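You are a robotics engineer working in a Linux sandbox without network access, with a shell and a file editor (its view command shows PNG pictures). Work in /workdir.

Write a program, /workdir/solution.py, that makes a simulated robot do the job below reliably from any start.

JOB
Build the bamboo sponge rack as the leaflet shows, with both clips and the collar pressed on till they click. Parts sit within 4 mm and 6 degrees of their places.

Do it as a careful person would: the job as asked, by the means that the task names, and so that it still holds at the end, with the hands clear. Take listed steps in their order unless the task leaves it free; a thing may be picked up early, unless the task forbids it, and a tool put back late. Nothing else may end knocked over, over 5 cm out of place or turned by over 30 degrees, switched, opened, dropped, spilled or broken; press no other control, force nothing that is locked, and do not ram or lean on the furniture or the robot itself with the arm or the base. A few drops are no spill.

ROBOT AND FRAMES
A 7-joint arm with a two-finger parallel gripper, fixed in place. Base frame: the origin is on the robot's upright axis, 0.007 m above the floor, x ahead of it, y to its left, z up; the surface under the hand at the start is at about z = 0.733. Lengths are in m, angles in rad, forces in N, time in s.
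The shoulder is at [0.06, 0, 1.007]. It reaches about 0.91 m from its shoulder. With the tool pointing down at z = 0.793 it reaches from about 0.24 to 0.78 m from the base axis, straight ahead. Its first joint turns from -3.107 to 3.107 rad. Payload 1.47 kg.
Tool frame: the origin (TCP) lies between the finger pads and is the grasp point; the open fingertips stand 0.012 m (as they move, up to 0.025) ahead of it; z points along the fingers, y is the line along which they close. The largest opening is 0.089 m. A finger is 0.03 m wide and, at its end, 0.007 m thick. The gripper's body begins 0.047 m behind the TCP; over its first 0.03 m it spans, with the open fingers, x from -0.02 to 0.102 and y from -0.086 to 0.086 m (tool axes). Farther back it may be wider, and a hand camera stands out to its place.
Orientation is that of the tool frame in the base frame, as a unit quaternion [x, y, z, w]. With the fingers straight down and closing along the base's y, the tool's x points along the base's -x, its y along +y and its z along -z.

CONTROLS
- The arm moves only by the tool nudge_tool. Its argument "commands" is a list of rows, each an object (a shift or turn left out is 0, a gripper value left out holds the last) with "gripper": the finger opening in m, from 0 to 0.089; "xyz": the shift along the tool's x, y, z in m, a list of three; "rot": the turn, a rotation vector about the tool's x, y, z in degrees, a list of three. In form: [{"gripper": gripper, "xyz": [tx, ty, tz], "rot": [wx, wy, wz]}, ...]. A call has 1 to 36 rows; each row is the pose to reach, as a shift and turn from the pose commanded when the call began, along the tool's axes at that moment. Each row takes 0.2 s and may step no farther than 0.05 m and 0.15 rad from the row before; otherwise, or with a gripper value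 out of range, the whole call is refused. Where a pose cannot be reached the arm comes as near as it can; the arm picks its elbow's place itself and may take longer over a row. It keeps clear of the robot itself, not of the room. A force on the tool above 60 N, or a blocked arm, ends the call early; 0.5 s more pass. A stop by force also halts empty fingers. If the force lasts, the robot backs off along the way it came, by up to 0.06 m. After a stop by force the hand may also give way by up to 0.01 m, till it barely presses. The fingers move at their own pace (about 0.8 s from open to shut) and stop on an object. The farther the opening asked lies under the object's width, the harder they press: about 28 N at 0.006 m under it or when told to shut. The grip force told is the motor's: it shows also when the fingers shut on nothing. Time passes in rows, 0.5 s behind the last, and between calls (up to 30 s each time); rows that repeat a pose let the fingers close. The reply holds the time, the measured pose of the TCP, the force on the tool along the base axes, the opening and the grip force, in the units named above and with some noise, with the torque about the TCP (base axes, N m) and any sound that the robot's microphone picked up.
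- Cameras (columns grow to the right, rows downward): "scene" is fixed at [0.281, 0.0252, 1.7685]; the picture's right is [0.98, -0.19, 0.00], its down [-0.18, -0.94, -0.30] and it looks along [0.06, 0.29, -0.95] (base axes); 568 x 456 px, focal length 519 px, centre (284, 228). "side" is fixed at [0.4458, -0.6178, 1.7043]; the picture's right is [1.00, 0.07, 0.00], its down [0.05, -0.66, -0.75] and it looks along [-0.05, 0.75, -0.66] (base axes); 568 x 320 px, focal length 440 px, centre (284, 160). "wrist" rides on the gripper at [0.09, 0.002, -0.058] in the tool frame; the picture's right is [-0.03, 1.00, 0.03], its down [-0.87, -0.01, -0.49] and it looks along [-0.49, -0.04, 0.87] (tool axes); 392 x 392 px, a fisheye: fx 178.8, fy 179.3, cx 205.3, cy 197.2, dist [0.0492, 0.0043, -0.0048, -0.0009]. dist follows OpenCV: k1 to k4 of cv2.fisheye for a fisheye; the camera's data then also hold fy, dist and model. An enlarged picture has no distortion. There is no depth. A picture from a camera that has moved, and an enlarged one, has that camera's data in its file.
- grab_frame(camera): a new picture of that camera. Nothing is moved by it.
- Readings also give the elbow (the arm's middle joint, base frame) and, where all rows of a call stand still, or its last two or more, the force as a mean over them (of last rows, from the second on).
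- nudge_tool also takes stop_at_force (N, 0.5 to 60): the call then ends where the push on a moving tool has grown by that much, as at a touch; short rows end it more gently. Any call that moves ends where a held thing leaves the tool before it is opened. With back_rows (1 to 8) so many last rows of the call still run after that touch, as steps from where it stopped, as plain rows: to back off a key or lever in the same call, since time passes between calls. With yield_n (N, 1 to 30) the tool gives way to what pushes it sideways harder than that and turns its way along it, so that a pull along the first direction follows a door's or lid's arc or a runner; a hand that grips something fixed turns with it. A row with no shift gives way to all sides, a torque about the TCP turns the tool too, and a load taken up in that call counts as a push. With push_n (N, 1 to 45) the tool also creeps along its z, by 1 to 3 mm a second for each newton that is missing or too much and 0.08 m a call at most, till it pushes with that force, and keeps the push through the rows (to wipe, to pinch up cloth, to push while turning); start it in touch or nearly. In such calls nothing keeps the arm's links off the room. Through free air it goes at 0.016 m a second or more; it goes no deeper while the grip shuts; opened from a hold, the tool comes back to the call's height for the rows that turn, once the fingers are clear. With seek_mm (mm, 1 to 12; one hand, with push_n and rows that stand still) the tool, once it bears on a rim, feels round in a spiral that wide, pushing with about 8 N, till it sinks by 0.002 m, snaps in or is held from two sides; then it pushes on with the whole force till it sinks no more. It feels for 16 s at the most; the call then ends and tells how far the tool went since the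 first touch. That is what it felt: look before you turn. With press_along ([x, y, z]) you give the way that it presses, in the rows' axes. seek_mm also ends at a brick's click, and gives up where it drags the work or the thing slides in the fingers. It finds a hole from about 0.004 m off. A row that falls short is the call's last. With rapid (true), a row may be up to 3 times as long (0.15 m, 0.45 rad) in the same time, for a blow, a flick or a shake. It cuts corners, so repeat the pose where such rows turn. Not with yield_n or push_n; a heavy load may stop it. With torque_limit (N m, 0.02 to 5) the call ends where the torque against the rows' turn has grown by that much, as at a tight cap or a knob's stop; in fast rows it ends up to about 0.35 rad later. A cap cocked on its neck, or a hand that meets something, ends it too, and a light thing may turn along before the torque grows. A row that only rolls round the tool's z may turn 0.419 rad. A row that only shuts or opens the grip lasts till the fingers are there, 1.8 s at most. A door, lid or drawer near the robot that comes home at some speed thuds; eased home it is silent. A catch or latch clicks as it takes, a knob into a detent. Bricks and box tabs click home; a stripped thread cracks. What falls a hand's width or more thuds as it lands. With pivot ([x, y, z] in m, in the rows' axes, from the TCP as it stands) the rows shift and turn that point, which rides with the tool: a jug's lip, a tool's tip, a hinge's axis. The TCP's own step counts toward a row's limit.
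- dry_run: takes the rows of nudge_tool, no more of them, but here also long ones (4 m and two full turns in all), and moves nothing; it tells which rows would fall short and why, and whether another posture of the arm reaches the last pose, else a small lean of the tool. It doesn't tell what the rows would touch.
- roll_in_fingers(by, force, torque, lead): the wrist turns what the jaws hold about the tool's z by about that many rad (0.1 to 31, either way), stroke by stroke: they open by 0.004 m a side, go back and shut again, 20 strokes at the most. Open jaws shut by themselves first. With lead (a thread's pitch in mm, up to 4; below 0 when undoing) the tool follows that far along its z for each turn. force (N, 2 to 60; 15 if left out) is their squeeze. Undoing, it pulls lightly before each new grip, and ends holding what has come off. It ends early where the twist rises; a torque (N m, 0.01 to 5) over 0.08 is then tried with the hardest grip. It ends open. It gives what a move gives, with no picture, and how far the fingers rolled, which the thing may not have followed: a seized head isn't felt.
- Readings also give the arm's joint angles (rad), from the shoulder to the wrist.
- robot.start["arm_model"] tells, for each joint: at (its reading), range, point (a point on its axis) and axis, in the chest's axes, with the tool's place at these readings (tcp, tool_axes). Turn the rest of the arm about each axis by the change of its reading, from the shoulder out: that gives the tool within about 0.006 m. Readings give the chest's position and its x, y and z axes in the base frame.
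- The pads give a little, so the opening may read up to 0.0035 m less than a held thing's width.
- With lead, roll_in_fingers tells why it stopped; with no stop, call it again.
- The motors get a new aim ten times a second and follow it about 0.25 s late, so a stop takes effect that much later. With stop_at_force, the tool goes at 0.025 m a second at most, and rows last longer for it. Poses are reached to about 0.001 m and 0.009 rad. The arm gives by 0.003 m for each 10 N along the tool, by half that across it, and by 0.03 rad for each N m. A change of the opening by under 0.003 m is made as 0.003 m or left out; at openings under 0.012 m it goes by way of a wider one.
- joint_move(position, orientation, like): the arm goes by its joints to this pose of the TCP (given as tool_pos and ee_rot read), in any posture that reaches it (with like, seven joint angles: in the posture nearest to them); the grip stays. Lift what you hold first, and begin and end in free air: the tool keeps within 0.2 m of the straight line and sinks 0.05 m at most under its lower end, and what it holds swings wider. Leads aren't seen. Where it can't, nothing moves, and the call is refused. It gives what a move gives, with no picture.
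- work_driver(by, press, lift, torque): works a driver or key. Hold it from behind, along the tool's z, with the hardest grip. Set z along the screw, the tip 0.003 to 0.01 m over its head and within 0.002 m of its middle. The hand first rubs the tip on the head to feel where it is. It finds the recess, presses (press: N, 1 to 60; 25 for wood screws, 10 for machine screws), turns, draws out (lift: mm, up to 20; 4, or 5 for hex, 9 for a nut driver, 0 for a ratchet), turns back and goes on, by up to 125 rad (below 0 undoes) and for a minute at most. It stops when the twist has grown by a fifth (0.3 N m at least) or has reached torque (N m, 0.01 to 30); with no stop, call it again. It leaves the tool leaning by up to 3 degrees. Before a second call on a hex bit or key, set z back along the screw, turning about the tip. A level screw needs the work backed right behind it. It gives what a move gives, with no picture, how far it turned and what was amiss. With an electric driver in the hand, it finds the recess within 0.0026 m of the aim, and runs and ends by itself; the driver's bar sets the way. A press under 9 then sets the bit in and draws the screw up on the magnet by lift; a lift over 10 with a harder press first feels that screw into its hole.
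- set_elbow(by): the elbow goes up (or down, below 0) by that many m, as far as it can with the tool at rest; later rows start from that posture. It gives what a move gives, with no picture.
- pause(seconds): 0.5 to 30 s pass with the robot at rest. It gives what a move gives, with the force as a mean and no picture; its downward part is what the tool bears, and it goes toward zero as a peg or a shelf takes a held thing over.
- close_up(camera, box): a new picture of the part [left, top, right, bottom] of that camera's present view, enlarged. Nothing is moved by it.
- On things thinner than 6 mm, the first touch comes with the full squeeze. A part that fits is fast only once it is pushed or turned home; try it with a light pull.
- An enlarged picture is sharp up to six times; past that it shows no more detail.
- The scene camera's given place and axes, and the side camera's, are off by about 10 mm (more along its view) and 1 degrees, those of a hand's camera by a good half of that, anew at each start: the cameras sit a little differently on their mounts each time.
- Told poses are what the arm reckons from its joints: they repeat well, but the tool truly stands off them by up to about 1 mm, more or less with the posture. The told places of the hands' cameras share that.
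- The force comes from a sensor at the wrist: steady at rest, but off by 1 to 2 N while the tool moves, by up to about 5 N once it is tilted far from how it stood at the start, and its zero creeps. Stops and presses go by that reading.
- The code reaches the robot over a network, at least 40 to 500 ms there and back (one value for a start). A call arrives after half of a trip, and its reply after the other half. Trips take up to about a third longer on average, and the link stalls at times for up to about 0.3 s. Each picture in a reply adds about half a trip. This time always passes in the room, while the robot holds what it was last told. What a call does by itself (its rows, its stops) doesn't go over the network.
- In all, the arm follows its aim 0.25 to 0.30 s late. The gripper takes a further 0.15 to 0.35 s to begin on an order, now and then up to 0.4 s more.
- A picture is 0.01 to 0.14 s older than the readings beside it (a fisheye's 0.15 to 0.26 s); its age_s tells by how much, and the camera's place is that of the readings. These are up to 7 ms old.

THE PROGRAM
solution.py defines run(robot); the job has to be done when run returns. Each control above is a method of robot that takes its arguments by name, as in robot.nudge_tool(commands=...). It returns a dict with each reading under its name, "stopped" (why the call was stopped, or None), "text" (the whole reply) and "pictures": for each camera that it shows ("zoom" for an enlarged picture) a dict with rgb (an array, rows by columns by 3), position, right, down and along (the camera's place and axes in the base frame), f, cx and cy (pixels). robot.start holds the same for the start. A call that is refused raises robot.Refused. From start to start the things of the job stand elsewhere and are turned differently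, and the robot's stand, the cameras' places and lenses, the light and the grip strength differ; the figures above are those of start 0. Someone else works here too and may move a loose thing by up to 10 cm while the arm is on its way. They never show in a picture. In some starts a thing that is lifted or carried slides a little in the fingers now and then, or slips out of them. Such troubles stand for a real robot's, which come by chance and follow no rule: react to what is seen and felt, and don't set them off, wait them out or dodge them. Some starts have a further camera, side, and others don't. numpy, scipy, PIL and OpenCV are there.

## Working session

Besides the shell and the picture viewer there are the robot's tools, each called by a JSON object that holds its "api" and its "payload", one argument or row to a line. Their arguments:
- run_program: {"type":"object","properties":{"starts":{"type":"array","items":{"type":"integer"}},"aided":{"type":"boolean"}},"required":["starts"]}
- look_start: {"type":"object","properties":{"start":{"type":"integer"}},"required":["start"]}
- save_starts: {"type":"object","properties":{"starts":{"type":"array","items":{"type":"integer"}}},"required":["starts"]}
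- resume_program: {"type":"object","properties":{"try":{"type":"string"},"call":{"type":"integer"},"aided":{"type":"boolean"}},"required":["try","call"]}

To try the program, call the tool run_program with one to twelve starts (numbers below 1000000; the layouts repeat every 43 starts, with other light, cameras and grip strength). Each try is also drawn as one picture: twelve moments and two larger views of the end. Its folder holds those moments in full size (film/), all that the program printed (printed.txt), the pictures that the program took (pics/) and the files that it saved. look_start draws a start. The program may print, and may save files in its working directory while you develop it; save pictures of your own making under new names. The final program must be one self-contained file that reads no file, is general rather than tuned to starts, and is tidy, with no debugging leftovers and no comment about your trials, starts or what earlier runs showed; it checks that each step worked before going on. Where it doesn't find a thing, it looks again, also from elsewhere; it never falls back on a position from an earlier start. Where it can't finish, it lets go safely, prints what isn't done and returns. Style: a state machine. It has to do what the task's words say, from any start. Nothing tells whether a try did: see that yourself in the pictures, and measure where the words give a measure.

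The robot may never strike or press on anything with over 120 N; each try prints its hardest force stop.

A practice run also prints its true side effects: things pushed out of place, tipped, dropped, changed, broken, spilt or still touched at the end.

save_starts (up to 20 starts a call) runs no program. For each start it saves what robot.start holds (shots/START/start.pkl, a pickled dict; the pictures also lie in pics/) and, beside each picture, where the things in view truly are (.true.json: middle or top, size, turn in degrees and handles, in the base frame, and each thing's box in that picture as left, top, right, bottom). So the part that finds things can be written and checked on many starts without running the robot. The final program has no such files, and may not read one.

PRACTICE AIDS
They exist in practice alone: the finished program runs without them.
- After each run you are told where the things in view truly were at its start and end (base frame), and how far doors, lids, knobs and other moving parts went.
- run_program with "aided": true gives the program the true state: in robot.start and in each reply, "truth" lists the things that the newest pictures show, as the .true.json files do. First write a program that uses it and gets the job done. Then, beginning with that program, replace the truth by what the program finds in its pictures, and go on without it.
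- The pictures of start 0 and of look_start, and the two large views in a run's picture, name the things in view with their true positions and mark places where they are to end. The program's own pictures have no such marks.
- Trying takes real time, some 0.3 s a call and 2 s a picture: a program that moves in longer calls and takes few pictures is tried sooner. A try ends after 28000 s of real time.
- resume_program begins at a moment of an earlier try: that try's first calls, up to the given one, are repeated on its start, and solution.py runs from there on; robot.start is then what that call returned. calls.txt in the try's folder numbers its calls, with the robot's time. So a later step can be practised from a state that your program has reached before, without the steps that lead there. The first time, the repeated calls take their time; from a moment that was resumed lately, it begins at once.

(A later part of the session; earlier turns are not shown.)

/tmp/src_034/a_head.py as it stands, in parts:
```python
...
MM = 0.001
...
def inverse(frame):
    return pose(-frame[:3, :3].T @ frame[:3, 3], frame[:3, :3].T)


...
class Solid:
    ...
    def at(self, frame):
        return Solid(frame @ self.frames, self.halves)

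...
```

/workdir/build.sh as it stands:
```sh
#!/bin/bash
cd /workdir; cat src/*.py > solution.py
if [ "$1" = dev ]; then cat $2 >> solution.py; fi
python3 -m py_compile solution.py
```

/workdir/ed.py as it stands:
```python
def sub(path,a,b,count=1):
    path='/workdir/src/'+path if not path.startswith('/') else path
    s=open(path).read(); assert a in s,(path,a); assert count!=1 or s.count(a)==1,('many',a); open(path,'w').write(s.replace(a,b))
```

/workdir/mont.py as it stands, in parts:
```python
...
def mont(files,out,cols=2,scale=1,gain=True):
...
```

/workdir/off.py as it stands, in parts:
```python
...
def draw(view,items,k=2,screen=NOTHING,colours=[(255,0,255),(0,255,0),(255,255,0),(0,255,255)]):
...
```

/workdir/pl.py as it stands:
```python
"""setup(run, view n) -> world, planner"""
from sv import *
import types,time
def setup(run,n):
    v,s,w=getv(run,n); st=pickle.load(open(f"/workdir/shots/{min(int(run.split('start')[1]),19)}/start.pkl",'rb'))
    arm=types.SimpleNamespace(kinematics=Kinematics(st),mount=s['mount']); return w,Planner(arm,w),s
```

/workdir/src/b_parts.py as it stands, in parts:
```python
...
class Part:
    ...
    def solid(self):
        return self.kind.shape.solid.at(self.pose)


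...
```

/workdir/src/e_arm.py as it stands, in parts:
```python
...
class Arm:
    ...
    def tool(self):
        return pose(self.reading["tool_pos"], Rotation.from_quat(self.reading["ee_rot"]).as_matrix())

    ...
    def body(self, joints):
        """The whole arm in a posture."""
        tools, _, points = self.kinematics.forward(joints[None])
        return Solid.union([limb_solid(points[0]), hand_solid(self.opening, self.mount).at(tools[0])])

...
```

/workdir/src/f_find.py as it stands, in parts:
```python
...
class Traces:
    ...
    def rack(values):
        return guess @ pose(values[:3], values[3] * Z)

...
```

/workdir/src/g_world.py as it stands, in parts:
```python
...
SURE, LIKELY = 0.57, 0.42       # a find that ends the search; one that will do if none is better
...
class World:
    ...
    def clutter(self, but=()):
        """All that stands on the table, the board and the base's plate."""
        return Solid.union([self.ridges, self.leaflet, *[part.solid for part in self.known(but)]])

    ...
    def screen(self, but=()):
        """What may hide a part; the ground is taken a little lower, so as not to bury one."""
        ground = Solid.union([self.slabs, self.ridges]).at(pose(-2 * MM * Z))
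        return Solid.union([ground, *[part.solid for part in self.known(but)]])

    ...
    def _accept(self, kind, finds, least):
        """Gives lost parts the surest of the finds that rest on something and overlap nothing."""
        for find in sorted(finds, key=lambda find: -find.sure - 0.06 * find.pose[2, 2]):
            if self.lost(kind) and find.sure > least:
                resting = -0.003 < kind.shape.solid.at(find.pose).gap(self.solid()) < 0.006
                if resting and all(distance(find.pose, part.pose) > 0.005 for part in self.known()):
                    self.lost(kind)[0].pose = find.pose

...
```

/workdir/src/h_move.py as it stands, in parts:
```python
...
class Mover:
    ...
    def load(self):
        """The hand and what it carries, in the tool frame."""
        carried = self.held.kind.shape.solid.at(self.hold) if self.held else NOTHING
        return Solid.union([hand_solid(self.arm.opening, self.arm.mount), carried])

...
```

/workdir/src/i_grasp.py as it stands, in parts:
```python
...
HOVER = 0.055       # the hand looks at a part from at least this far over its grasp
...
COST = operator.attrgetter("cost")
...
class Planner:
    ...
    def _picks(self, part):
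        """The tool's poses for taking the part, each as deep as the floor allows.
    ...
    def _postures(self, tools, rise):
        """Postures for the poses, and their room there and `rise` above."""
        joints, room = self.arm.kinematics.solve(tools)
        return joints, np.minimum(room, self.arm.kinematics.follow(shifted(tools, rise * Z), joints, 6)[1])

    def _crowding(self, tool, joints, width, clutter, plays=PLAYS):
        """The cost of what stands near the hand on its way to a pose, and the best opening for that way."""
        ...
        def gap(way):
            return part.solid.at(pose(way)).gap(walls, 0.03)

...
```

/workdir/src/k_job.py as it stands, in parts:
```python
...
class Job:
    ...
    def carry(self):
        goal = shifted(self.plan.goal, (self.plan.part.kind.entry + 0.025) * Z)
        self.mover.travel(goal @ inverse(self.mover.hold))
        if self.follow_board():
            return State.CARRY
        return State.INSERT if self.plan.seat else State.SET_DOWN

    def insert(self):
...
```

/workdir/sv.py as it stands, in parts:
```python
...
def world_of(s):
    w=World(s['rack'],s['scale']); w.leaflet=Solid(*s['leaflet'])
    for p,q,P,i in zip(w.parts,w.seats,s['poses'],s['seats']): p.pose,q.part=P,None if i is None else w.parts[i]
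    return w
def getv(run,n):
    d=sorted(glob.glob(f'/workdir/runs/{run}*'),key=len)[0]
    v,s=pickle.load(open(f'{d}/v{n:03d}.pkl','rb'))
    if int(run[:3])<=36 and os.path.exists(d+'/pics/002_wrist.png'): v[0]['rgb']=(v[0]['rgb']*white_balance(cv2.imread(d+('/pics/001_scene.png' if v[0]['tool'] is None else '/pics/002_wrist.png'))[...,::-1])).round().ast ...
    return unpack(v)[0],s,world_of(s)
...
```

```bash
cd /workdir && ./build.sh dev dev_log.py && sed -n 1,290p src/g_world.py
```

```text
# -------------------------------------------------------------------------------------- the world

Area = namedtuple("Area", "low high")
Area.__doc__ = "Two corners of a part of the table, in the rack's millimetres."
WORK_AREA = Area((-500, -190), (440, 230))
WIDE_AREA = Area((-650, -330), (620, 330))
RACK_AREA = Area((-200, -130), (200, 130))
BOARD_TURNS = np.arange(-30, 30, 0.5)
SLIDES = np.linspace(-10, 10, 201) * MM
GRAIN = 1.6 * MM
SURE, LIKELY = 0.57, 0.42       # a find that ends the search; one that will do if none is better

Find = namedtuple("Find", "pose sure count")
Find.__doc__ = "A part's fitted pose, how sure that is from 0 to 1, and how many edge points were in view."
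SURENESS = operator.attrgetter("sure")


class World:
    """The rack's base, what stands around it, and the parts."""

    def __init__(self, rack, scale):
        self.scale = scale
        self.base, self.board = base_shape().done(scale), board_shape().done(scale)
        self.level, self.table = rack[2, 3], rack[2, 3] - BOARD * scale * MM
        self.kinds = catalogue(scale)
        self.parts = [Part(kind) for kind in self.kinds.values() for _ in range(kind.count)]
        self.seats = leaflet_seats(self.kinds, scale)
        self.rail, *self.clips = [seat for seat in self.seats if "rail" in seat.kind.name]
        self.leaflet = NOTHING
        self._place(rack)

    def _place(self, rack):
        self.rack = rack
        table = Solid([pose((*rack[:2, 3], self.table - 0.1))], [(2, 2, 0.1)])
        base, board = self.base.solid.at(rack), self.board.solid.at(rack)
        self.slabs, self.ridges = Solid.union([base[0], board[0], table]), Solid.union([base[1:], board[1:]])
        self.site = Solid(base.frames[0], base.halves[0] + (-0.005, -0.005, 0.2))     # the room over the base

    def spot(self, x, y, z=0.0):
        """A point given in the rack's millimetres."""
        return carry(self.rack, np.array([x, y, z]) * self.scale * MM)

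    def known(self, but=()):
        return [part for part in self.parts if part.pose is not None and part not in but]

    def loose(self, but=()):
        return self.known([*but, *[seat.part for seat in self.seats]])

    def lost(self, kind):
        return [part for part in self.parts if part.kind is kind and part.pose is None]

    def open_seats(self):
        return [seat for seat in self.seats if seat.part is None]

    def fastened(self):
        return [seat for seat in self.seats if seat.part and seat.kind.clicks]

    def occupant(self, seat):
        """The part that is at a seat, pressed home or not."""
        return next((part for part in self.known()
                     if part.kind is seat.kind and distance(part.pose, self.rack @ seat.place) < 0.012), None)

    def fill(self, seat, part):
        seat.part, part.pose = part, self.rack @ seat.place

    @contextlib.contextmanager
    def imagined(self):
        """What is done to the parts and seats in this block is undone after it."""
        poses, fillings = [part.pose for part in self.parts], [seat.part for seat in self.seats]
        try:
            yield
        finally:
            for part, seat, frame, filling in zip(self.parts, self.seats, poses, fillings):
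                part.pose, seat.part = frame, filling

    def clutter(self, but=()):
        """All that stands on the table, the board and the base's plate."""
        return Solid.union([self.ridges, self.leaflet, *[part.solid for part in self.known(but)]])

    def solid(self, but=()):
        return Solid.union([self.slabs, self.clutter(but)])

    def screen(self, but=()):
        """What may hide a part; the ground is taken a little lower, so as not to bury one."""
        ground = Solid.union([self.slabs, self.ridges]).at(pose(-2 * MM * Z))
        return Solid.union([ground, *[part.solid for part in self.known(but)]])

    def floor(self, points):
        """The height of the table, the board or the base's plate under each point."""
        x, y, _ = carry(inverse(self.rack), points).T / (self.scale * MM)
        on_board, on_base = (np.abs(x) < 389) & (np.abs(y - 9.5) < 149), (np.abs(x) < 150) & (np.abs(y) < 86)
        return self.table + (BOARD * on_board + PLATE * on_base) * self.scale * MM

    def laid(self, kind, frame, sight=Z):
        """The pose in which a part comes to rest when it is let down along a line of sight."""
        for _ in range(3):
            points = carry(frame, np.concatenate([kind.shape.points, 0.97 * kind.shape.skin]))
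            x, y, _ = (points - frame[:3, 3]).T
            rise, *tilt = linprog([1, 0, 0], np.c_[-np.ones(len(x)), -y, x], points[:, 2] - self.floor(points),
                                  bounds=[(None, None), (-0.2, 0.2), (-0.2, 0.2)]).x
            frame = shifted(turned(frame, (*tilt, 0)), rise * sight)
        return frame

    def register(self, view):
        """Corrects a wide view's camera by where it shows the base and the board."""
        front, span = inverse(view.camera) @ self.rack, view.eye[2] - self.level

        def in_camera(values):
            return pose(values[:3], values[3:]) @ front

        sights = [Sight(view, shape, in_camera, self.screen()) for shape in (self.base, self.board)]
        fit = fit_edges(sights, [MM] * 3 + [MM / span] * 2 + [0.003])
        view.camera = self.rack @ inverse(in_camera(fit.values))

    def board_motion(self, view):
        """How the board, with the base on it, has been moved on the table; None if it has not."""
        front, screen = inverse(view.camera), self.screen()

        def near(guess, spread):
            def moved(values):
                return guess @ pose((*values[:2], 0), values[2] * Z)

            sights = [Sight(view, shape, lambda values: front @ moved(values), screen.at(guess @ inverse(self.rack)))
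                      for shape in (self.base, self.board)]
            fit = fit_edges(sights, [spread, spread, spread / 0.3])
            return Find(moved(fit.values), fit.support, fit.count)

        there = near(self.rack, 0.7 * MM)
        if there.sure > SURE:
            return None
        leads = Chart(view, self.board, self.rack, (0.13, 0.13), 3 * MM).match("wood", yawed(0 * X, BOARD_TURNS), 6)
        best = max([there] + [near(lead, 3 * MM) for _, lead in leads], key=SURENESS)
        if best.sure < max(1.15 * there.sure, LIKELY) or within(best.pose, self.rack, 2 * MM, 0.5):
            return None
        return best.pose @ inverse(self.rack)

    def taken_along(self, frame, motion):
        """Where a thing ends when the board moves."""
        return motion @ frame if self.floor(frame[:3, 3]) > self.table + MM else frame

    def move_board(self, motion):
        for part in self.known():
            part.pose = self.taken_along(part.pose, motion)
        self._place(motion @ self.rack)

    def find_leaflet(self, views):
        """Places the leaflet; unseen, it is taken to stand close behind the board."""
        shape = leaflet_shape().done(1)
        usual = pose(self.spot(0, 235, -3), self.rack[:3, :3])
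        best, support = usual @ pose(-0.04 * Y), 0.3
        for view in views:
            chart = Chart(view, shape, usual, (0.18, 0.08), 0.002)
            for _, lead in chart.match("white", yawed(0 * X, np.arange(-20, 20, 0.7)), 3):
                found, fit = fit_pose(shape, lead, [view], [0.005, 0.005, 0.008, 0.03, 0.002, 0.015],
                                      shifts=along_sight(view, lead), tries=100)
                if fit.support > support and fit.count > 100:
                    best, support = found, fit.support
        self.leaflet = shape.solid.at(best)

    def refit(self, part, guess, views, spread, **options):
        """A part's pose fitted near a guess, and how sure that is, from 0 to 1."""
        kind, screen = part.kind, self.screen(but=[part])
        found, fit = fit_pose(kind.shape, guess, views, spread, screen, **options)
        tints = [0.0]
        for view in views:
            points = carry(found, kind.shape.skin)
            pixels = view.project(points)
            hidden = Solid.union([screen, view.blind]).hides(points, view.eye)
            columns, rows = pixels[view.holds(pixels) & ~hidden].round().astype(int).T
            tints += list(view.tinted(kind.tint)[rows, columns])
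        seen = min(1.0, fit.count / (0.2 * len(kind.shape.points)))
        return Find(kind.squared(found), fit.support * min(1.0, 1.5 * np.mean(tints)) * seen, fit.count)

    def hollowness(self, part, frame, views):
        """How dark the views are where the part would have its opening: from -1 to 1, and 0 if none shows that."""
        shape, votes = part.kind.shape, []
        rim, inside = carry(frame, shape.mouth)
        for view in views if len(rim) else ():
            shown = view.holds(view.project(rim)) & (unit(view.eye - rim) @ unit(rim.mean(0) - frame[:3, 3]) > 0.25)
            shown &= ~Solid.union([self.screen(but=[part]), view.blind]).hides((rim + inside) / 2, view.eye)
            if shown.mean() > 0.5:
                contrast = view.tones(rim[shown]) - view.tones(inside[shown])
                votes.append(np.clip((np.median(contrast) - 0.6) / 0.25, -1, 1))
        return np.mean(votes) if votes else 0.0

    def way_up(self, part, find, views):
        """Of the attitudes that look nearly alike, the one that the views bear out; in doubt, upright or unchanged."""
        def merit(way):
            edges = max(way.sure - 0.5 * max(map(SURENESS, ways)), 0.01) * way.count
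            odds = 1 + 0.03 * way.pose[2, 2] + 0.08 * (way is ways[0])
            return edges * odds * 2.5 ** self.hollowness(part, way.pose, views)

        ways = [self.refit(part, find.pose @ pose(turn=turn), views, [MM] * 3 + [0.02] * 3)
                for turn in (0 * X, *part.kind.twins)]
        return max(ways, key=merit)

    def locate(self, seat, views, newcomer):
        """A seat's pose, from where the views show the base and the parts that it rests on."""
        nominal = self.rack @ seat.place
        bearers = [(self.base, pose(), None)] + [(other.kind.shape, other.place, other.part) for other in seat.on]

        def bearer(values, number):
            frame = shifted(turned(self.rack, values[3:6], nominal[:3, 3]), values[:3]) @ bearers[number][1]
            return frame @ pose(*values.reshape(-1, 2, 3)[number]) if number else frame

        def sight(view, number):
            front, (shape, _, part) = inverse(view.camera), bearers[number]
            return Sight(view, shape, lambda values: front @ bearer(values, number), self.screen(but=[part, newcomer]))

        sights = [sight(view, number) for view in views for number in range(len(bearers))]
        fit = fit_edges(sights, [1.5 * MM] * 3 + [0.005] * 3 + ([0.5 * MM] * 3 + [0.006] * 3) * len(seat.on), 40)
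        if not seat.on:
            return Find(bearer(fit.values, 0) @ seat.place, fit.support, fit.count)
        offsets = [(seat.place - other.place)[:3, 3] * (0, 1, 1) for other in seat.on]
        ends = np.array([bearer(fit.values, number) @ pose(offset) for number, offset in enumerate(offsets, 1)])
        swing = turn_onto(ends[0, :3, 0], (ends[-1] - ends[0])[:3, 3])
        return Find(pose(ends[:, :3, 3].mean(0), turned(ends[0], swing)[:3, :3]), fit.support, fit.count)

    def grounded(self, part, find, views, shifts):
        """The find with the part at rest on the ground, unless the pictures speak against that."""
        rested = self.refit(part, self.laid(part.kind, find.pose, shifts[:, 2]), views,
                            [MM, MM, 0.3 * MM, 0.003, 0.003, 0.02], shifts=shifts, turns=np.eye(3))
        return rested._replace(sure=max(rested.sure, find.sure)) if rested.sure > 0.8 * find.sure else find

    def _leads(self, kind, rest, view, area):
        """Rough poses of a kind of part, lying in one way, that one view suggests."""
        lying = carry(pose(turn=rest.turn), kind.shape.corners)
        height = lying[:, 2].max()
        grain = GRAIN * max(1.0, (height / 0.025) ** 0.5)
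        step = rest.step or np.degrees(1.7 * grain / np.linalg.norm(lying[:, :2], axis=1).max())
        attitudes = yawed(rest.turn, np.arange(0, rest.span, step))
        half = np.clip(1.2 * grain * (view.eye[2] - self.level) / height, 0.02, 0.16)
        low, high = np.multiply(area, self.scale * MM)
        counts = np.ceil((high - low) / (2 * half))
        leads = []
        for index in np.ndindex(*counts.astype(int)):
            cell = self.rack @ pose((*low + (high - low) * np.add(index, 0.5) / counts, height - 4 * MM))
            if view.holds(view.project(cell[:3, 3]), -half * view.focal / distance(view.camera, cell)):
                chart = Chart(view, kind.shape, cell, (high - low) / counts / 2, grain)
                leads += chart.match(kind.tint, attitudes, 12)
        return [lead for _, lead in sorted(leads, key=lambda lead: -lead[0])]

    def _odd_leads(self, kind, views, area):
        """Rough poses of a kind of part that may lie on or lean against other things."""
        things = [(self.base, self.rack), (self.board, self.rack), *[(p.kind.shape, p.pose) for p in self.known()]]
        traces = []
        for view in views:
            known = []
            for shape, frame in things:
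                points, tangents, _ = shape.edges_from(carry(inverse(frame), view.eye))
                known += [carry(frame, points + k * shape.step * MM / 3 * tangents) for k in (-1, 0, 1)]
            traces.append(Traces(view, kind.tint, np.concatenate(known), self.leaflet, self.level))
        x, y = np.random.default_rng(0).uniform(area.low, area.high, (20000, 2)).T
        z = np.random.default_rng(1).triangular(-BOARD, 0, 130, len(x))
        return rummage(kind.shape, traces, carry(self.rack, np.c_[x, y, z] * self.scale * MM), self.table)

    def _follow_up(self, part, lead, view, views):
        """The best fit near a lead, also trying the part slid along itself, rolled and turned over."""
        size = np.abs(part.kind.shape.corners).max(0)
        lying, lengthwise = np.abs(lead[2, :3]) @ size, np.eye(3)[size.argmax()]
        turns = np.minimum(0.12, 0.005 / np.maximum(size[[1, 2, 0]], size[[2, 0, 1]]))
        if lying > 0.04:
            turns *= np.maximum(np.abs(lead[2, :3]), 0.3)

        def near(guess):
            spread = [1.3 * GRAIN, 1.3 * GRAIN, 0.004, *turns]
            return self.refit(part, guess, views, spread, shifts=along_sight(view, guess), tries=60)

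        best = max(near(lead), near(self.laid(part.kind, lead, along_sight(view, lead)[:, 2])), key=SURENESS)
        for slide in (0, 8, -8, 18, -18, 8, -8) if size.max() > 0.06 else (0,):
            if best.sure > 0.2:
                best = max(best, near(best.pose @ pose(slide * MM * lengthwise)), key=SURENESS)
        if best.sure > 0.3:
            rolled = near(best.pose @ pose(turn=QUARTER * lengthwise))
            best = max((self.way_up(part, find, views) for find in (best, rolled) if find.sure > 0.3), key=SURENESS)
            best = self.grounded(part, best, views, along_sight(view, best.pose))
        return best

    def recheck(self, part, views):
        """Follows a loose part that the views should show, or notes that it is gone."""
        shifts = along_sight(views[0], part.pose)
        find = self.refit(part, part.pose, views, [1.2 * MM] * 3 + [0.015] * 3, shifts=shifts)
        if find.count > 0.2 * len(part.kind.shape.points):
            if find.sure > 0.5:
                find = self.grounded(part, self.way_up(part, find, views), views, shifts)
            else:
                find = self._follow_up(part, part.pose, views[0], views)
            part.pose = find.pose if find.sure > 0.33 else None

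    def compare(self, part, goal, views, margin=1.1):
```

{"api": "run_program", "payload": {
  "starts": [23,27,66,70]
}}

```text
start 23: the program ran to its end; ended at 1577 s after 1247 calls; force stops 0; side effects: none; picture: runs/040_start23/film.png
truly, at the start (base frame, m): end panel middle [0.554, -0.138, 0.819], turned 94.0 degrees; end panel middle [0.552, -0.163, 0.819], turned 96.0 degrees; slat middle [0.594, 0.193, 0.762], turned -92.0 degrees; slat middle [0.457, 0.294, 0.762], turned -174.0 degrees; slat middle [0.431, 0.484, 0.757], turned 154.0 degrees; slat middle [0.448, 0.375, 0.762], turned -174.0 degrees; cloth rail middle [0.444, 0.416, 0.76], turned -174.0 degrees; brush holder middle [0.639, -0.252, 0.797], turned -158.0 degrees; scourer holder middle [0.522, -0.29, 0.772], turned 0.0 degrees; rail clip middle [0.373, -0.127, 0.759], turned 57.0 degrees; rail clip middle [0.335, -0.222, 0.749], turned 180.0 degrees; brush collar middle [0.56, -0.201, 0.76], turned -12.0 degrees; rack base middle [0.47, 0.066, 0.767], turned -84.0 degrees; rack parts board middle [0.48, 0.067, 0.753], turned -84.0 degrees; rack leaflet middle [0.779, 0.063, 0.873], turned -81.0 degrees
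truly, at the end (base frame, m): end panel middle [0.459, 0.189, 0.833], turned -84.0 degrees; end panel middle [0.475, 0.026, 0.833], turned -84.0 degrees; slat middle [0.431, 0.104, 0.808], turned -84.0 degrees; slat middle [0.485, 0.11, 0.808], turned 96.0 degrees; slat middle [0.404, 0.102, 0.808], turned 96.0 degrees; slat middle [0.458, 0.107, 0.808], turned 96.0 degrees; cloth rail middle [0.524, 0.113, 0.886], turned 96.0 degrees; brush holder middle [0.524, -0.037, 0.811], turned -98.0 degrees; scourer holder middle [0.441, -0.045, 0.785], turned 5.0 degrees; rail clip middle [0.516, 0.195, 0.901], turned 96.0 degrees; rail clip middle [0.532, 0.032, 0.901], turned -84.0 degrees; brush collar middle [0.524, -0.037, 0.858], turned 1.0 degrees
Could not line it up with its seat and let it in: the rail clip does not go in.
Could not line it up with its seat and let it in: the rail clip does not go in.
Could not line it up with its seat and let it in: the rail clip does not go in.
real 1965 troubles 3 open 0

start 27: the program ran to its end; ended at 1134 s after 730 calls; force stops 0; side effects: none; picture: runs/040_start27/film.png
truly, at the start (base frame, m): end panel middle [0.637, 0.228, 0.819], turned 132.0 degrees; end panel middle [0.67, 0.191, 0.819], turned 132.0 degrees; slat middle [0.339, 0.481, 0.76], turned -138.0 degrees; slat middle [0.311, 0.512, 0.76], turned -138.0 degrees; slat middle [0.283, 0.543, 0.76], turned -138.0 degrees; slat middle [0.255, 0.574, 0.76], turned -138.0 degrees; cloth rail middle [0.217, 0.664, 0.753], turned -97.0 degrees; brush holder middle [0.71, 0.157, 0.796], turned 114.0 degrees; scourer holder middle [0.58, 0.418, 0.77], turned -147.0 degrees; rail clip middle [0.581, 0.019, 0.757], turned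 65.0 degrees; rail clip middle [0.342, 0.258, 0.757], turned -37.0 degrees; brush collar middle [0.656, 0.084, 0.758], turned 95.0 degrees; rack base middle [0.462, 0.331, 0.765], turned -48.0 degrees; rack parts board middle [0.47, 0.338, 0.751], turned -48.0 degrees
truly, at the end (base frame, m): end panel middle [0.377, 0.426, 0.833], turned -48.0 degrees; end panel middle [0.49, 0.3, 0.833], turned -48.0 degrees; slat middle [0.448, 0.375, 0.808], turned 132.0 degrees; slat middle [0.427, 0.357, 0.808], turned 132.0 degrees; slat middle [0.407, 0.338, 0.808], turned 132.0 degrees; slat middle [0.386, 0.319, 0.808], turned 132.0 degrees; cloth rail middle [0.477, 0.402, 0.887], turned 132.0 degrees; brush holder middle [0.57, 0.278, 0.81], turned 152.0 degrees; scourer holder middle [0.506, 0.22, 0.784], turned 104.0 degrees; rail clip middle [0.534, 0.34, 0.903], turned 132.0 degrees; rail clip middle [0.421, 0.465, 0.903], turned -48.0 degrees; brush collar middle [0.57, 0.278, 0.859], turned 98.0 degrees
Could not go over the part and look at it: the scourer holder is no longer there.
real 1259 troubles 1 open 0

start 66: the program ran to its end; ended at 1274 s after 841 calls; force stops 0; side effects: none; picture: runs/040_start66/film.png
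truly, at the start (base frame, m): end panel middle [0.554, -0.138, 0.819], turned 94.0 degrees; end panel middle [0.552, -0.163, 0.819], turned 96.0 degrees; slat middle [0.594, 0.193, 0.762], turned -92.0 degrees; slat middle [0.457, 0.294, 0.762], turned -174.0 degrees; slat middle [0.431, 0.485, 0.757], turned 153.0 degrees; slat middle [0.448, 0.375, 0.762], turned -174.0 degrees; cloth rail middle [0.444, 0.416, 0.76], turned -174.0 degrees; brush holder middle [0.639, -0.252, 0.797], turned -158.0 degrees; scourer holder middle [0.522, -0.29, 0.772], turned 0.0 degrees; rail clip middle [0.373, -0.127, 0.759], turned 57.0 degrees; rail clip middle [0.341, -0.222, 0.749], turned 175.0 degrees; brush collar middle [0.56, -0.201, 0.76], turned -12.0 degrees
truly, at the end (base frame, m): end panel middle [0.475, 0.026, 0.833], turned -84.0 degrees; end panel middle [0.458, 0.189, 0.833], turned -84.0 degrees; slat middle [0.431, 0.104, 0.808], turned -84.0 degrees; slat middle [0.484, 0.109, 0.808], turned 96.0 degrees; slat middle [0.404, 0.101, 0.808], turned 96.0 degrees; slat middle [0.457, 0.107, 0.808], turned 96.0 degrees; cloth rail middle [0.524, 0.113, 0.886], turned 96.0 degrees; brush holder middle [0.524, -0.037, 0.811], turned -161.0 degrees; scourer holder middle [0.44, -0.046, 0.785], turned 15.0 degrees; rail clip middle [0.515, 0.195, 0.901], turned 96.0 degrees; rail clip middle [0.532, 0.032, 0.901], turned -84.0 degrees; brush collar middle [0.524, -0.037, 0.858], turned -7.0 degrees
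Could not bring it over its goal: the arm was held up.
Could not bring it over its goal: the arm was held up.
Could not go over the part and look at it: the arm cannot go there: it found no way there; nothing moved.
Could not go over the part and look at it: the arm cannot go there: it found no way there; nothing moved.
Could not go over the part and look at it: the arm cannot go there: it found no way there; nothing moved.
Could not go over the part and look at it: the arm cannot go there: it found no way there; nothing moved.
real 1338 troubles 6 open 0

start 70: the program ran to its end; ended at 770 s after 440 calls; force stops 0; side effects: none; picture: runs/040_start70/film.png
truly, at the start (base frame, m): end panel middle [0.637, 0.228, 0.819], turned 132.0 degrees; end panel middle [0.67, 0.191, 0.819], turned 132.0 degrees; slat middle [0.34, 0.481, 0.76], turned -138.0 degrees; slat middle [0.312, 0.512, 0.76], turned -138.0 degrees; slat middle [0.284, 0.543, 0.76], turned -138.0 degrees; slat middle [0.256, 0.574, 0.76], turned -138.0 degrees; cloth rail middle [0.217, 0.664, 0.753], turned -97.0 degrees; brush holder middle [0.71, 0.157, 0.796], turned 114.0 degrees; scourer holder middle [0.581, 0.418, 0.77], turned -147.0 degrees; rail clip middle [0.581, 0.019, 0.757], turned 65.0 degrees; rail clip middle [0.343, 0.258, 0.757], turned -37.0 degrees; brush collar middle [0.656, 0.084, 0.758], turned 95.0 degrees; rack base middle [0.463, 0.331, 0.765], turned -48.0 degrees; rack parts board middle [0.47, 0.338, 0.751], turned -48.0 degrees
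truly, at the end (base frame, m): end panel middle [0.377, 0.426, 0.833], turned -48.0 degrees; end panel middle [0.491, 0.301, 0.833], turned -48.0 degrees; slat middle [0.448, 0.375, 0.808], turned 132.0 degrees; slat middle [0.427, 0.357, 0.808], turned 132.0 degrees; slat middle [0.406, 0.339, 0.808], turned 132.0 degrees; slat middle [0.386, 0.32, 0.808], turned 132.0 degrees; cloth rail middle [0.217, 0.664, 0.753], turned -97.0 degrees; brush holder middle [0.71, 0.157, 0.796], turned 114.0 degrees; scourer holder middle [0.581, 0.418, 0.77], turned -147.0 degrees; rail clip middle [0.581, 0.019, 0.757], turned 65.0 degrees; rail clip middle [0.343, 0.258, 0.757], turned -37.0 degrees; brush collar middle [0.656, 0.084, 0.758], turned 95.0 degrees; rack leaflet middle [0.736, 0.538, 0.87], turned -48.0 degrees
Could not plan the next move: no cloth rail is to be had.
Could not plan the next move: no cloth rail is to be had.
real 884 troubles 14 open 6
```

```bash
cd /workdir; sed -n 290,345p src/g_world.py; grep -n -E "follow cloth|^== (SURVEY|CHOOSE)|view [0-9]+ " runs/040_start70/log.txt | head -42 | cut -c1-150; grep "follow cloth" runs/040_start27/log.txt | head -12| cut -c1-150; cat sv.py cr.py
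```

```text
    def compare(self, part, goal, views, margin=1.1):
        """The part fitted at a goal, or where it is taken to be if that is better by a margin, and its offset."""
        there = self.refit(part, goal, views, [0.8 * MM] * 3 + [0.01] * 3)
        near = self.refit(part, part.pose, views, [2 * MM] * 3 + [0.025] * 3, tries=80)
        find = there if margin * there.sure > near.sure else near
        return find, min(part.kind.offset(find.pose, goal, view.eye) for view in views)

    def verify(self, seat, views):
        """Empties a seat if the views show that its part has left it. A part that others hold down stays."""
        part = seat.part
        others = Solid.union([other.part.solid for other in self.seats if other.part and other is not seat])
        if part.solid.at(pose(0.012 * Z)).gap(others) > -2 * MM:
            find, offset = self.compare(part, part.pose, views, 1.35)
            astray = offset > part.kind.play + MM and not part.kind.clicks
            if find.count > 0.2 * len(part.kind.shape.points) and (find.sure < 0.25 or astray):
                seat.part, part.pose = None, find.pose if find.sure > 0.4 else None

    def clip_drift(self, seat, views):
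        """Follows the clip at a seat, whose panel may lean; tells how far it is from its place, along the rack."""
        part, place = self.occupant(seat), self.rack @ seat.place
        if part is None:
            return 0.0
        find = max((self.refit(part, place @ pose(slide * MM * X), views, [MM] * 3 + [0.01] * 3)
                    for slide in range(-8, 9, 2)), key=SURENESS)
        drift = (inverse(place) @ find.pose)[0, 3] if find.sure > 0.3 else 0.0
        part.pose = place @ pose(drift * X)
        return drift

    def _rail_side(self, view):
        return np.sign(carry(inverse(self.rack @ self.rail.place), view.eye)[0])

    def _along_rail(self, view, picture, x, length, z=0):
        """A picture's mean over a stretch of the rail's end under the camera, for each of the slides."""
        stretch = self._rail_side(view) * np.linspace(x, x + length, 8)
        patch = np.array(list(itertools.product(stretch, (-4, -2, 0, 2, 4), [z]))) * self.scale * MM
        pixels = view.project(carry(self.rack @ self.rail.place, patch[:, None] + SLIDES[:, None] * X))
        return cv2.remap(picture, np.float32(pixels), None, cv2.INTER_LINEAR).mean(0)

    def _steps(self, view, low, high, x, length, z=0):
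        """How clearly the warmth steps outward from low to high over the rail's own, for each of the slides."""
        warmth = view.warmth()
        metal = np.median(self._along_rail(view, warmth, 55, 5))
        rise = np.clip((warmth - metal - low) / (high - low), 0, 1).astype(np.float32)
        return self._along_rail(view, rise, x, length, z) - self._along_rail(view, rise, x, -length, z)

    def rail_drift(self, views):
        """How far the rail has slid along itself, by where its caps end against the wood behind them; or None."""
        steps = sum((self._steps(view, 0.15, 0.35, RAIL_END, 4).clip(0) for view in views), 0 * SLIDES)
        return SLIDES[steps.argmax()] if steps.max() > 0.3 * len(views) else None

    def cap_gap(self, side, drift, views):
        """The gap between the cap and the clip at one end of the rail; none, unless it is seen."""
        for view in views:
            steps = self._steps(view, -0.6, -0.1, CAP - 1, 1.5, 8)
            if drift is not None and self._rail_side(view) == side and steps.max() > 0.4:
                return side * (drift - SLIDES[steps.argmax()]) + MM
4:   view 1 scene (456, 568)
5:   view 2 scene (456, 568)
8:   view 3 wrist (784, 658)
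11:   view 4 wrist (531, 784)
14:   view 5 wrist (784, 608)
16:   view 6 wrist (392, 392)
18:   view 7 wrist (392, 392)
22:   view 8 scene (456, 568)
23:   view 9 scene (912, 1017)
24:== SURVEY real 50 sim 48.1
25:   view 10 scene (456, 568)
27:   view 11 scene (1368, 1336)
30:   view 12 wrist (775, 784)
33:   view 13 wrist (775, 784)
36:   view 14 wrist (775, 784)
104:   follow cloth rail sure 0.32 n 385 at [-94.7  96.3   8.6] up [0. 0. 1.] real 133
105:   follow cloth rail sure 0.26 n 497 at [96.7 95.2 14.2] up [-0. -0.  1.] real 134
106:   follow cloth rail sure 0.31 n 302 at [-229.1   11.3    8.6] up [-0. -0.  1.] real 134
107:   follow cloth rail sure 0.37 n 223 at [-231.6  -44.5    2.3] up [0.1 0.  1. ] real 135
108:   follow cloth rail sure 0.31 n 400 at [-94.7  96.1   9.8] up [0. 0. 1.] real 135
109:   follow cloth rail sure 0.37 n 223 at [-231.6  -44.5    2.3] up [0.1 0.  1. ] real 136
110:   follow cloth rail sure 0.61 n 391 at [-411.7   41.8    3.2] up [-0.1  0.   1. ] real 137
111:   follow cloth rail sure 0.34 n 185 at [-147.4   11.4    1.4] up [-0.1  0.   1. ] real 138
112:   follow cloth rail sure 0.61 n 391 at [-411.7   41.8    3.2] up [-0.1 -0.   1. ] real 138
113:   follow cloth rail sure 0.61 n 391 at [-411.6   41.8    3.3] up [-0.1 -0.   1. ] real 139
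114:   follow cloth rail sure 0.28 n 508 at [-147.1    5.4   13.8] up [-0. -0.  1.] real 139
115:   follow cloth rail sure 0.39 n 318 at [-290.6  150.2    4.7] up [-0.2  0.   1. ] real 140
116:   follow cloth rail sure 0.44 n 209 at [-112.4 -136.2   -7.6] up [-0. -0.  1.] real 142
117:   follow cloth rail sure 0.29 n 402 at [-183.9   15.7    8.4] up [ 0. -0.  1.] real 142
118:   follow cloth rail sure 0.27 n 57 at [-218.1   15.5   -2.6] up [-0. -0.  1.] real 143
119:   follow cloth rail sure 0.36 n 241 at [  69.2 -133.2   -1.5] up [-0. -0.  1.] real 143
120:   follow cloth rail sure 0.36 n 236 at [  69.2 -133.2   -1.7] up [ 0. -0.  1.] real 144
121:   follow cloth rail sure 0.31 n 515 at [-143.6   10.5   19.9] up [-0.  0.  1.] real 145
122:   follow cloth rail sure 0.17 n 434 at [291.9  48.7   4.5] up [ 0. -0.  1.] real 146
123:   follow cloth rail sure 0.17 n 431 at [291.5  42.9   7.8] up [-0.  0.  1.] real 146
124:   follow cloth rail sure 0.25 n 232 at [291.3 122.3  -2.7] up [-0.  0.  1.] real 147
125:   follow cloth rail sure 0.38 n 287 at [ 202.7 -133.3   -1.5] up [-0. -0.  1.] real 147
126:   follow cloth rail sure 0.15 n 350 at [292.3  93.3   3.1] up [-0.1 -0.   1. ] real 147
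127:   follow cloth rail sure 0.19 n 414 at [294.9  18.1   3. ] up [-0.  0.  1.] real 147
130:   follow cloth rail sure 0.61 n 391 at [-411.7   41.8    3.2] up [0.1 0.  1. ] real 157
131:   follow cloth rail sure 0.61 n 391 at [-411.6   41.8    3.2] up [-0.1 -0.   1. ] real 158
132:   follow cloth rail sure 0.61 n 391 at [-411.6   41.8    3.2] up [-0.1  0.   1. ] real 158
   follow cloth rail sure 0.34 n 384 at [-95.8  96.6   7.8] up [-0.1  0.   1. ] real 89
   follow cloth rail sure 0.27 n 423 at [-137.3   95.9   11.7] up [-0.  0.  1.] real 90
   follow cloth rail sure 0.42 n 234 at [-95.6 -85.1   8.6] up [0.1 0.  1. ] real 90
   follow cloth rail sure 0.56 n 392 at [-411.8   41.9    3.3] up [-0.1  0.   1. ] real 91
   follow cloth rail sure 0.33 n 312 at [-234.9   16.6    8.9] up [-0.  0.  1.] real 91
   follow cloth rail sure 0.34 n 262 at [ 291.8 -133.9   -3.4] up [0. 0. 1.] real 92
   follow cloth rail sure 0.55 n 392 at [-411.8   41.9    3.3] up [-0.1 -0.   1. ] real 95
   follow cloth rail sure 0.47 n 393 at [-407.1   36.3    3.2] up [-0.1 -0.   1. ] real 96
   follow cloth rail sure 0.30 n 411 at [-147.8    9.8   11. ] up [-0.1 -0.   1. ] real 96
   follow cloth rail sure 0.31 n 421 at [-146.9    8.9   12.6] up [-0.  0.  1.] real 97
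   follow cloth rail sure 0.55 n 392 at [-411.8   41.9    3.3] up [-0.1 -0.   1. ] real 98
   follow cloth rail sure 0.15 n 369 at [-166.4   54.7   -2.5] up [-0.  0.  1.] real 99
"""sv.py RUN n n n : overlays of logged views (the world as it stood at the NEXT view)"""
import os
from off import *
def world_of(s):
    w=World(s['rack'],s['scale']); w.leaflet=Solid(*s['leaflet'])
    for p,q,P,i in zip(w.parts,w.seats,s['poses'],s['seats']): p.pose,q.part=P,None if i is None else w.parts[i]
    return w
def getv(run,n):
    d=sorted(glob.glob(f'/workdir/runs/{run}*'),key=len)[0]
    v,s=pickle.load(open(f'{d}/v{n:03d}.pkl','rb'))
    if int(run[:3])<=36 and os.path.exists(d+'/pics/002_wrist.png'): v[0]['rgb']=(v[0]['rgb']*white_balance(cv2.imread(d+('/pics/001_scene.png' if v[0]['tool'] is None else '/pics/002_wrist.png'))[...,::-1])).round().astype('uint8')
    return unpack(v)[0],s,world_of(s)
if __name__=='__main__':
    ims=[]; size=int(sys.argv[2])
    for n in map(int,sys.argv[3:]):
        v,s,w=getv(sys.argv[1],n)
        try: _,s2,w=getv(sys.argv[1],n+1)
        except Exception: s2=s
        if s['held'] is not None and v.tool is not None: w.parts[s['held']].pose=v.tool@(s2['hold'] if s2['held']==s['held'] else s['hold'])
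        ims.append(draw(v,[(w.base,w.rack,2)]+[(p.kind.shape,p.pose,int(p not in w.loose())) for p in w.known()],size/max(v.rgb.shape),w.screen()))
    mont(ims,'/tmp/m.png',min(len(ims),1600//size),1,False)
"""cr.py RUN x y z r size n...: crops of logged views about a rack point (mm)"""
from sv import *
run=sys.argv[1]; x,y,z,r,size=map(float,sys.argv[2:7]); ims=[]
for n in map(int,sys.argv[7:]):
    v,s,w=getv(run,n); p=carry(w.rack,np.array([x,y,z])*MM); u=v.project(p); k=size/2/(r*MM*v.focal/carry(inverse(v.camera),p)[2])
    im=cv2.warpAffine(v.rgb,np.c_[k*np.eye(2),size/2-k*u],(int(size),)*2,flags=cv2.INTER_CUBIC).astype(float); ims.append((np.clip(im/np.percentile(im,99),0,1)**.7*255).astype('uint8'))
mont(ims,'/tmp/m.png',min(len(ims),int(1500//size)),1,False)
```

```bash
cd /workdir && sed -n '/^TINTS\|^def white_balance\|^class View/,$p' src/a_head.py | head -90; grep -n "class View" src/*.py; sed -n '/^def rail_shape/,/^$/p;/^def clip_shape/,/^$/p' src/b_parts.py
```

```text
src/c_fit.py:16:class View:
def rail_shape():
    shape = Shape(3.0, softness=1.8)
    along = pose(turn=np.pi / 2 * Y)
    half = [(6, CAP), (8.9, CAP), (8.9, RAIL_END - 2), (7, RAIL_END), (0, RAIL_END)]
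    shape.lathe([(radius, -height) for radius, height in half[::-1]] + half, along)
    for radius, low, high in ((6, -CAP, CAP), (8.9, -RAIL_END, -CAP), (8.9, CAP, RAIL_END)):
        shape.fill_rod(radius, low, high, along)
    return shape

def clip_shape():
    shape = Shape(2.0, softness=1.4)
    roof = CLIP_DEPTH - 8
    for x, y, top in ((9.15, 23.05, 7.7), (5.4, 19.4, roof)):
        shape.prism([(-x, -y), (x, -y), (x, y), (-x, y)], -7.9, top)
    shape.fill((-9.15, -23.05, roof), (9.15, 23.05, 7.7))
    for side in (-1, 1):
        shape.fill((side * 5.4, -23.05, -7.9), (side * 9.15, 23.05, roof + 1))
        shape.fill((-9.15, side * 19.4, -7.9), (9.15, side * 23.05, roof + 1))
    shape.mouth = [[(side * x, y, -7.9) for side in (-1, 1) for y in range(-16, 17, 2)] for x in (7.3, 2.5)]
    return shape
```

```bash
cd /workdir && sed -n 345,400p src/g_world.py; grep -E "h rail \[|h rail LOST" runs/040_start70/log.txt | sed 's/.*h rail/rail/'; cat > /tmp/t13.py <<'EOF'
import sys; sys.path.insert(0,'/workdir')
from pl import *
np.set_printoptions(precision=2,suppress=True,linewidth=170)
w,P,s=setup('040_start70',93); s=pickle.load(open(sorted(glob.glob('runs/040_start70/state*'))[-1],'rb'))[1]; w=P.world=world_of(s)
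part=w.parts[11]; print(part.pose); cl=w.clutter(but=[part])
if part.pose is not None:
  for k in sorted(P._picks(part),key=COST)[:30]:
    (j,),(room,)=P._postures(k.tool[None],HOVER); T=inverse(w.rack)@k.tool
    print(round(k.cost,1),T[:3,2],T[:3,0],'room',round(room,2),P._crowding(k.tool,j,k.width,cl)[0])
EOF
python3 /tmp/t13.py
```

```text
                return side * (drift - SLIDES[steps.argmax()]) + MM
        return 0.0

    def refresh(self, views):
        for part in self.loose():
            self.recheck(part, views)
        for seat in self.seats:
            if seat.part:
                if seat in self.clips:
                    self.clip_drift(seat, views)
                self.verify(seat, views)

    def _accept(self, kind, finds, least):
        """Gives lost parts the surest of the finds that rest on something and overlap nothing."""
        for find in sorted(finds, key=lambda find: -find.sure - 0.06 * find.pose[2, 2]):
            if self.lost(kind) and find.sure > least:
                resting = -0.003 < kind.shape.solid.at(find.pose).gap(self.solid()) < 0.006
                if resting and all(distance(find.pose, part.pose) > 0.005 for part in self.known()):
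                    self.lost(kind)[0].pose = find.pose

    def _pursue(self, kind, leads, view, views):
        """Follows up the first few leads that are not inside something; gives what was found."""
        finds, tried, most = [], [], 3 + 3 * len(self.lost(kind))
        for lead in leads:
            body = kind.shape.solid.at(shifted(lead, 0.004 * along_sight(view, lead)[:, 2]))
            if body.gap(self.solid()) > -0.008 and sum(body.gap(other) < -0.004 for other in tried) < 3:
                tried.append(body)
                finds.append(self._follow_up(self.lost(kind)[0], lead, view, views))
                self._accept(kind, finds[-1:], SURE)
            if not self.lost(kind) or len(tried) == most:
                break
        return finds

    def search(self, views, area):
        """Looks for the lost parts: first in their seats, then as they lie on level ground, then in any attitude."""
        for seat in self.open_seats():
            for part in self.lost(seat.kind)[:1]:
                find = self.refit(part, self.rack @ seat.place, views, [2 * MM] * 3 + [0.025] * 3, tries=80)
                self._accept(seat.kind, [find], SURE)
        finds = {kind: [] for kind in self.kinds.values()}
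        for kind in finds:
            for rest, view in itertools.product(kind.rests, views):
                tall = carry(pose(turn=rest.turn), kind.shape.corners)[:, 2].max() > 0.03
                if self.lost(kind) and (view is views[0] or not tall):
                    finds[kind] += self._pursue(kind, self._leads(kind, rest, view, area), view, views)
        for kind in finds:
            if self.lost(kind):
                finds[kind] += self._pursue(kind, self._odd_leads(kind, views, area), views[0], views)
        for least, kind in itertools.product((0.52, 0.47, LIKELY), finds):
            self._accept(kind, finds[kind], least)


rail LOST
rail LOST
None
```

```bash
cd /workdir && sed -n '/^def board_shape/,/^$/p' src/b_parts.py; cat > /tmp/t13.py <<'EOF'
import sys; sys.path.insert(0,'/workdir')
from pl import *
np.set_printoptions(precision=1,suppress=True,linewidth=170)
w,P,s=setup('040_start27',60); part=w.parts[11]; T=inverse(w.rack)@part.pose; print(T[:3,3]*1e3, carry(T,np.array([[-.1,0,0],[.1,0,0]]))*1e3/w.scale)
w,P,s=setup('040_start70',20); part=w.parts[11]; part.pose=w.rack@T
print([round(part.solid.gap(x)*1e3,1) for x in w.slabs],[round(part.solid.gap(x)*1e3,1) for x in w.ridges])
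v=getv('040_start70',12)[0]
mont([draw(v,[(w.board,w.rack,2),(part.kind.shape,part.pose,0)],1,w.screen())],'/tmp/m.png',1,1,False)
EOF
python3 /tmp/t13.py; python3 cr.py 040_start70 -350 -30 5 50 450 12 11
```

```text
def board_shape():
    shape = Shape(6.0)
    shape.block((-390, -140.5, -BOARD), (390, 159.5, 0))
    stands = [(-195 - 42 * k, 9.5, 8, 7) for k in range(4)]
    stands += [(-363, 9.5, 9.5, 10), (195, 60, 8.5, 15), (245, 60, 8.5, 15)]
    for (x, y, apart, height), side, end in itertools.product(stands, (-1, 1), (-50, 50)):
        shape.block((x + side * apart - 2.8, y + end - 8, 0), (x + side * apart + 2.8, y + end + 8, height))
    return shape

[-403.9   38.     3.2] [[-342.2  -38.6    9.3]
 [-472.1  115.2   -2.9]]
[30.0, -0.9, 0.6] [30.0, 30.0, 30.0, 30.0, 30.0, 30.0, 30.0, 30.0, 30.0, 30.0, 30.0, 30.0, 30.0, 30.0, 30.0, 30.0, 30.0, 30.0, 30.0, 30.0, 30.0, 30.0, 30.0, 30.0, 30.0, 30.0, 30.0, 30.0, 30.0, 30.0, 30.0, 30.0, 30.0, 30.0, 30.0, 30.0, 30.0, 30.0, 30.0, 30.0, 30.0, 30.0, 30.0, 30.0, 30.0, 30.0, 30.0, 30.0, 30.0, 30.0, 30.0, 30.0, 30.0, 30.0, 30.0, 30.0, 0.9, 30.0, 16.8, 30.0, 11.7, 26.9, -2.7, 30.0, 30.0, 30.0, 30.0, 30.0, 30.0, 30.0, 30.0, 30.0]
```

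View /tmp/m.png

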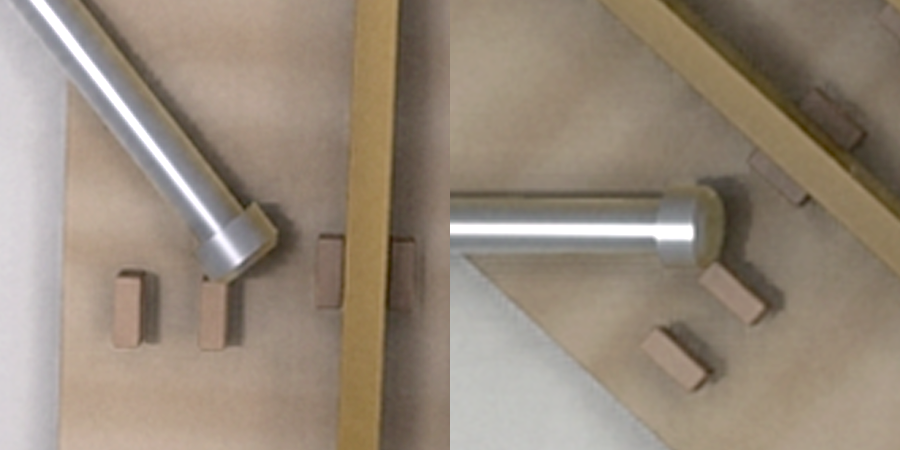

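```bash
cd /workdir && cat > /tmp/e1.py <<'EOF'
from ed import sub
sub('g_world.py','''    def _accept(self, kind, finds, least):
        """Gives lost parts the surest of the finds that rest on something and overlap nothing."""
''','''    def _accept(self, kind, finds, least, overlap=3 * MM):
        """Gives lost parts the surest of the finds that rest on something and hardly overlap anything."""
''')
sub('g_world.py','''                resting = -0.003 < kind.shape.solid.at(find.pose).gap(self.solid()) < 0.006
''','''                body = kind.shape.solid.at(find.pose)
                resting = body.gap(self.slabs) > -3 * MM and -overlap < body.gap(self.solid()) < 6 * MM
''')
sub('g_world.py','''        for least, kind in itertools.product((0.52, 0.47, LIKELY), finds):
            self._accept(kind, finds[kind], least)
''','''        for least, overlap in ((0.52, 3 * MM), (0.52, 7 * MM), (0.47, 3 * MM), (0.47, 5 * MM), (LIKELY, 3 * MM)):
            for kind in finds:
                self._accept(kind, finds[kind], least, overlap)
''')
EOF
PYTHONPATH=. python3 /tmp/e1.py; grep -E "PLAN rail clip|recheck rail clip|TROUBLE|l clip \[" runs/040_start23/log.txt | sed 's/^.*collar [^;]*;//; s/; slat.*//' | cut -c1-190
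```

```text
 l clip [ 181.8 -116.     7.8]T0; l clip [ 272.  -164.2   -2.7]T90
   PLAN rail clip seat None cost 0.3 from [ 272.  -164.2   -2.7] to [346.2 -76.9   8.8] w 45 open 61 lean [0. 0.] tcp [18.3  0.   0. ]
   recheck rail clip sure 0.82 n 103 moved [ 0.3  0.4 -0.1][ 0.1  0.  -0.7]
   PLAN rail clip seat 8 cost 7.0 from [346.6 -76.9   8.2] to [ 40.7  56.6 148.1] w 45 open 61 lean [60.  29.9] tcp [18.4 -0.  15.9]
   recheck rail clip sure 0.80 n 123 moved [-0.8 -1.2  0.6][   0.3   -0.3 -179.8]
   PLAN rail clip seat 8 cost 9.7 from [345.8 -78.1   8.8] to [ 40.7  56.6 148.1] w 45 open 61 lean [45. 45.] tcp [20.  -0.  12.9]
   recheck rail clip sure 0.86 n 81 moved [ 1.  -0.1  0. ][ 0.  -0.  -0.1]
   TROUBLE
   recheck rail clip sure 0.76 n 215 moved [ 0.   0.1 -0.1][ 0.1  0.1 -0.2]
   recheck rail clip sure 0.66 n 262 moved [-0.8  0.  -0.2][-179.    18.5   -0.3]
 l clip [ 181.9 -116.     7.7]T0; l clip [346.  -78.2   9.1]T90
   PLAN rail clip seat 8 cost 8.4 from [346.  -78.2   9.1] to [ 40.7  56.6 148.1] w 45 open 61 lean [60. 30.] tcp [-17.5  -0.   15.9]
   recheck rail clip sure 0.79 n 123 moved [ 0.2 -0.5 -0.2][  0.1   0.1 179.8]
   PLAN rail clip seat 8 cost 11.4 from [346.2 -78.7   8.8] to [ 40.7  56.6 148.1] w 45 open 61 lean [45. 45.] tcp [-23.6  -0.   12.9]
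   recheck rail clip sure 0.86 n 81 moved [0.8 0.2 0. ][ 0. -0.  0.]
   TROUBLE
   recheck rail clip sure 0.75 n 208 moved [-0. -0.  0.][ 0. -0. -0.]
   recheck rail clip sure 0.64 n 266 moved [-0.8  0.1 -0.5][-178.8   18.8    0.2]
 l clip [ 181.8 -116.     7.7]T0; l clip [346.4 -78.1   9. ]T90
   PLAN rail clip seat 8 cost 9.9 from [346.4 -78.1   9. ] to [ 40.7  56.6 148.1] w 45 open 61 lean [60. 30.] tcp [17.5  0.  15.9]
   recheck rail clip sure 0.78 n 123 moved [ 0.3 -0.3 -0.2][179.  -18.9  -0.1]
   PLAN rail clip seat 8 cost 10.3 from [346.8 -78.4   8.8] to [ 40.7  56.6 148.1] w 45 open 61 lean [45. 45.] tcp [-20.   -0.   12.9]
   recheck rail clip sure 0.86 n 81 moved [0.7 0.1 0.1][ 0. -0.  0.]
   TROUBLE
   recheck rail clip sure 0.76 n 209 moved [ 0.  -0.1  0. ][-0. -0.  0.]
   recheck rail clip sure 0.63 n 256 moved [-0.8 -0.2 -0.6][178.8 -18.9  -0.1]
 l clip [ 181.8 -116.1    7.8]T0; l clip [346.8 -78.4   8.9]T90
   PLAN rail clip seat None cost 1.5 from [346.8 -78.4   8.9] to [-346.2 -115.4   10.4] w 45 open 61 lean [15.   0.2] tcp [18.8  0.  -4.7]
   recheck rail clip sure 0.73 n 103 moved [ 0.8 -0.3 -0.2][ 0.  -0.1  0. ]
   PLAN rail clip seat 8 cost 10.5 from [-346.2 -114.9   11. ] to [ 40.7  56.6 148.1] w 45 open 61 lean [60.  44.7] tcp [19.   0.  11.4]
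   recheck rail clip sure 0.37 n 85 moved [ 1.5  1.8 -0.8][ 1.4 -0.1 -0.1]
   PLAN rail clip seat 7 cost 0.3 from [ 181.8 -116.1    7.8] to [-122.8   56.6  148.1] w 45 open 61 lean [0.  0.1] tcp [ 0.   0.  18.3]
   recheck rail clip sure 0.84 n 103 moved [-0.3 -0.2 -0.1][ 0.  -0.  -0.4]
```

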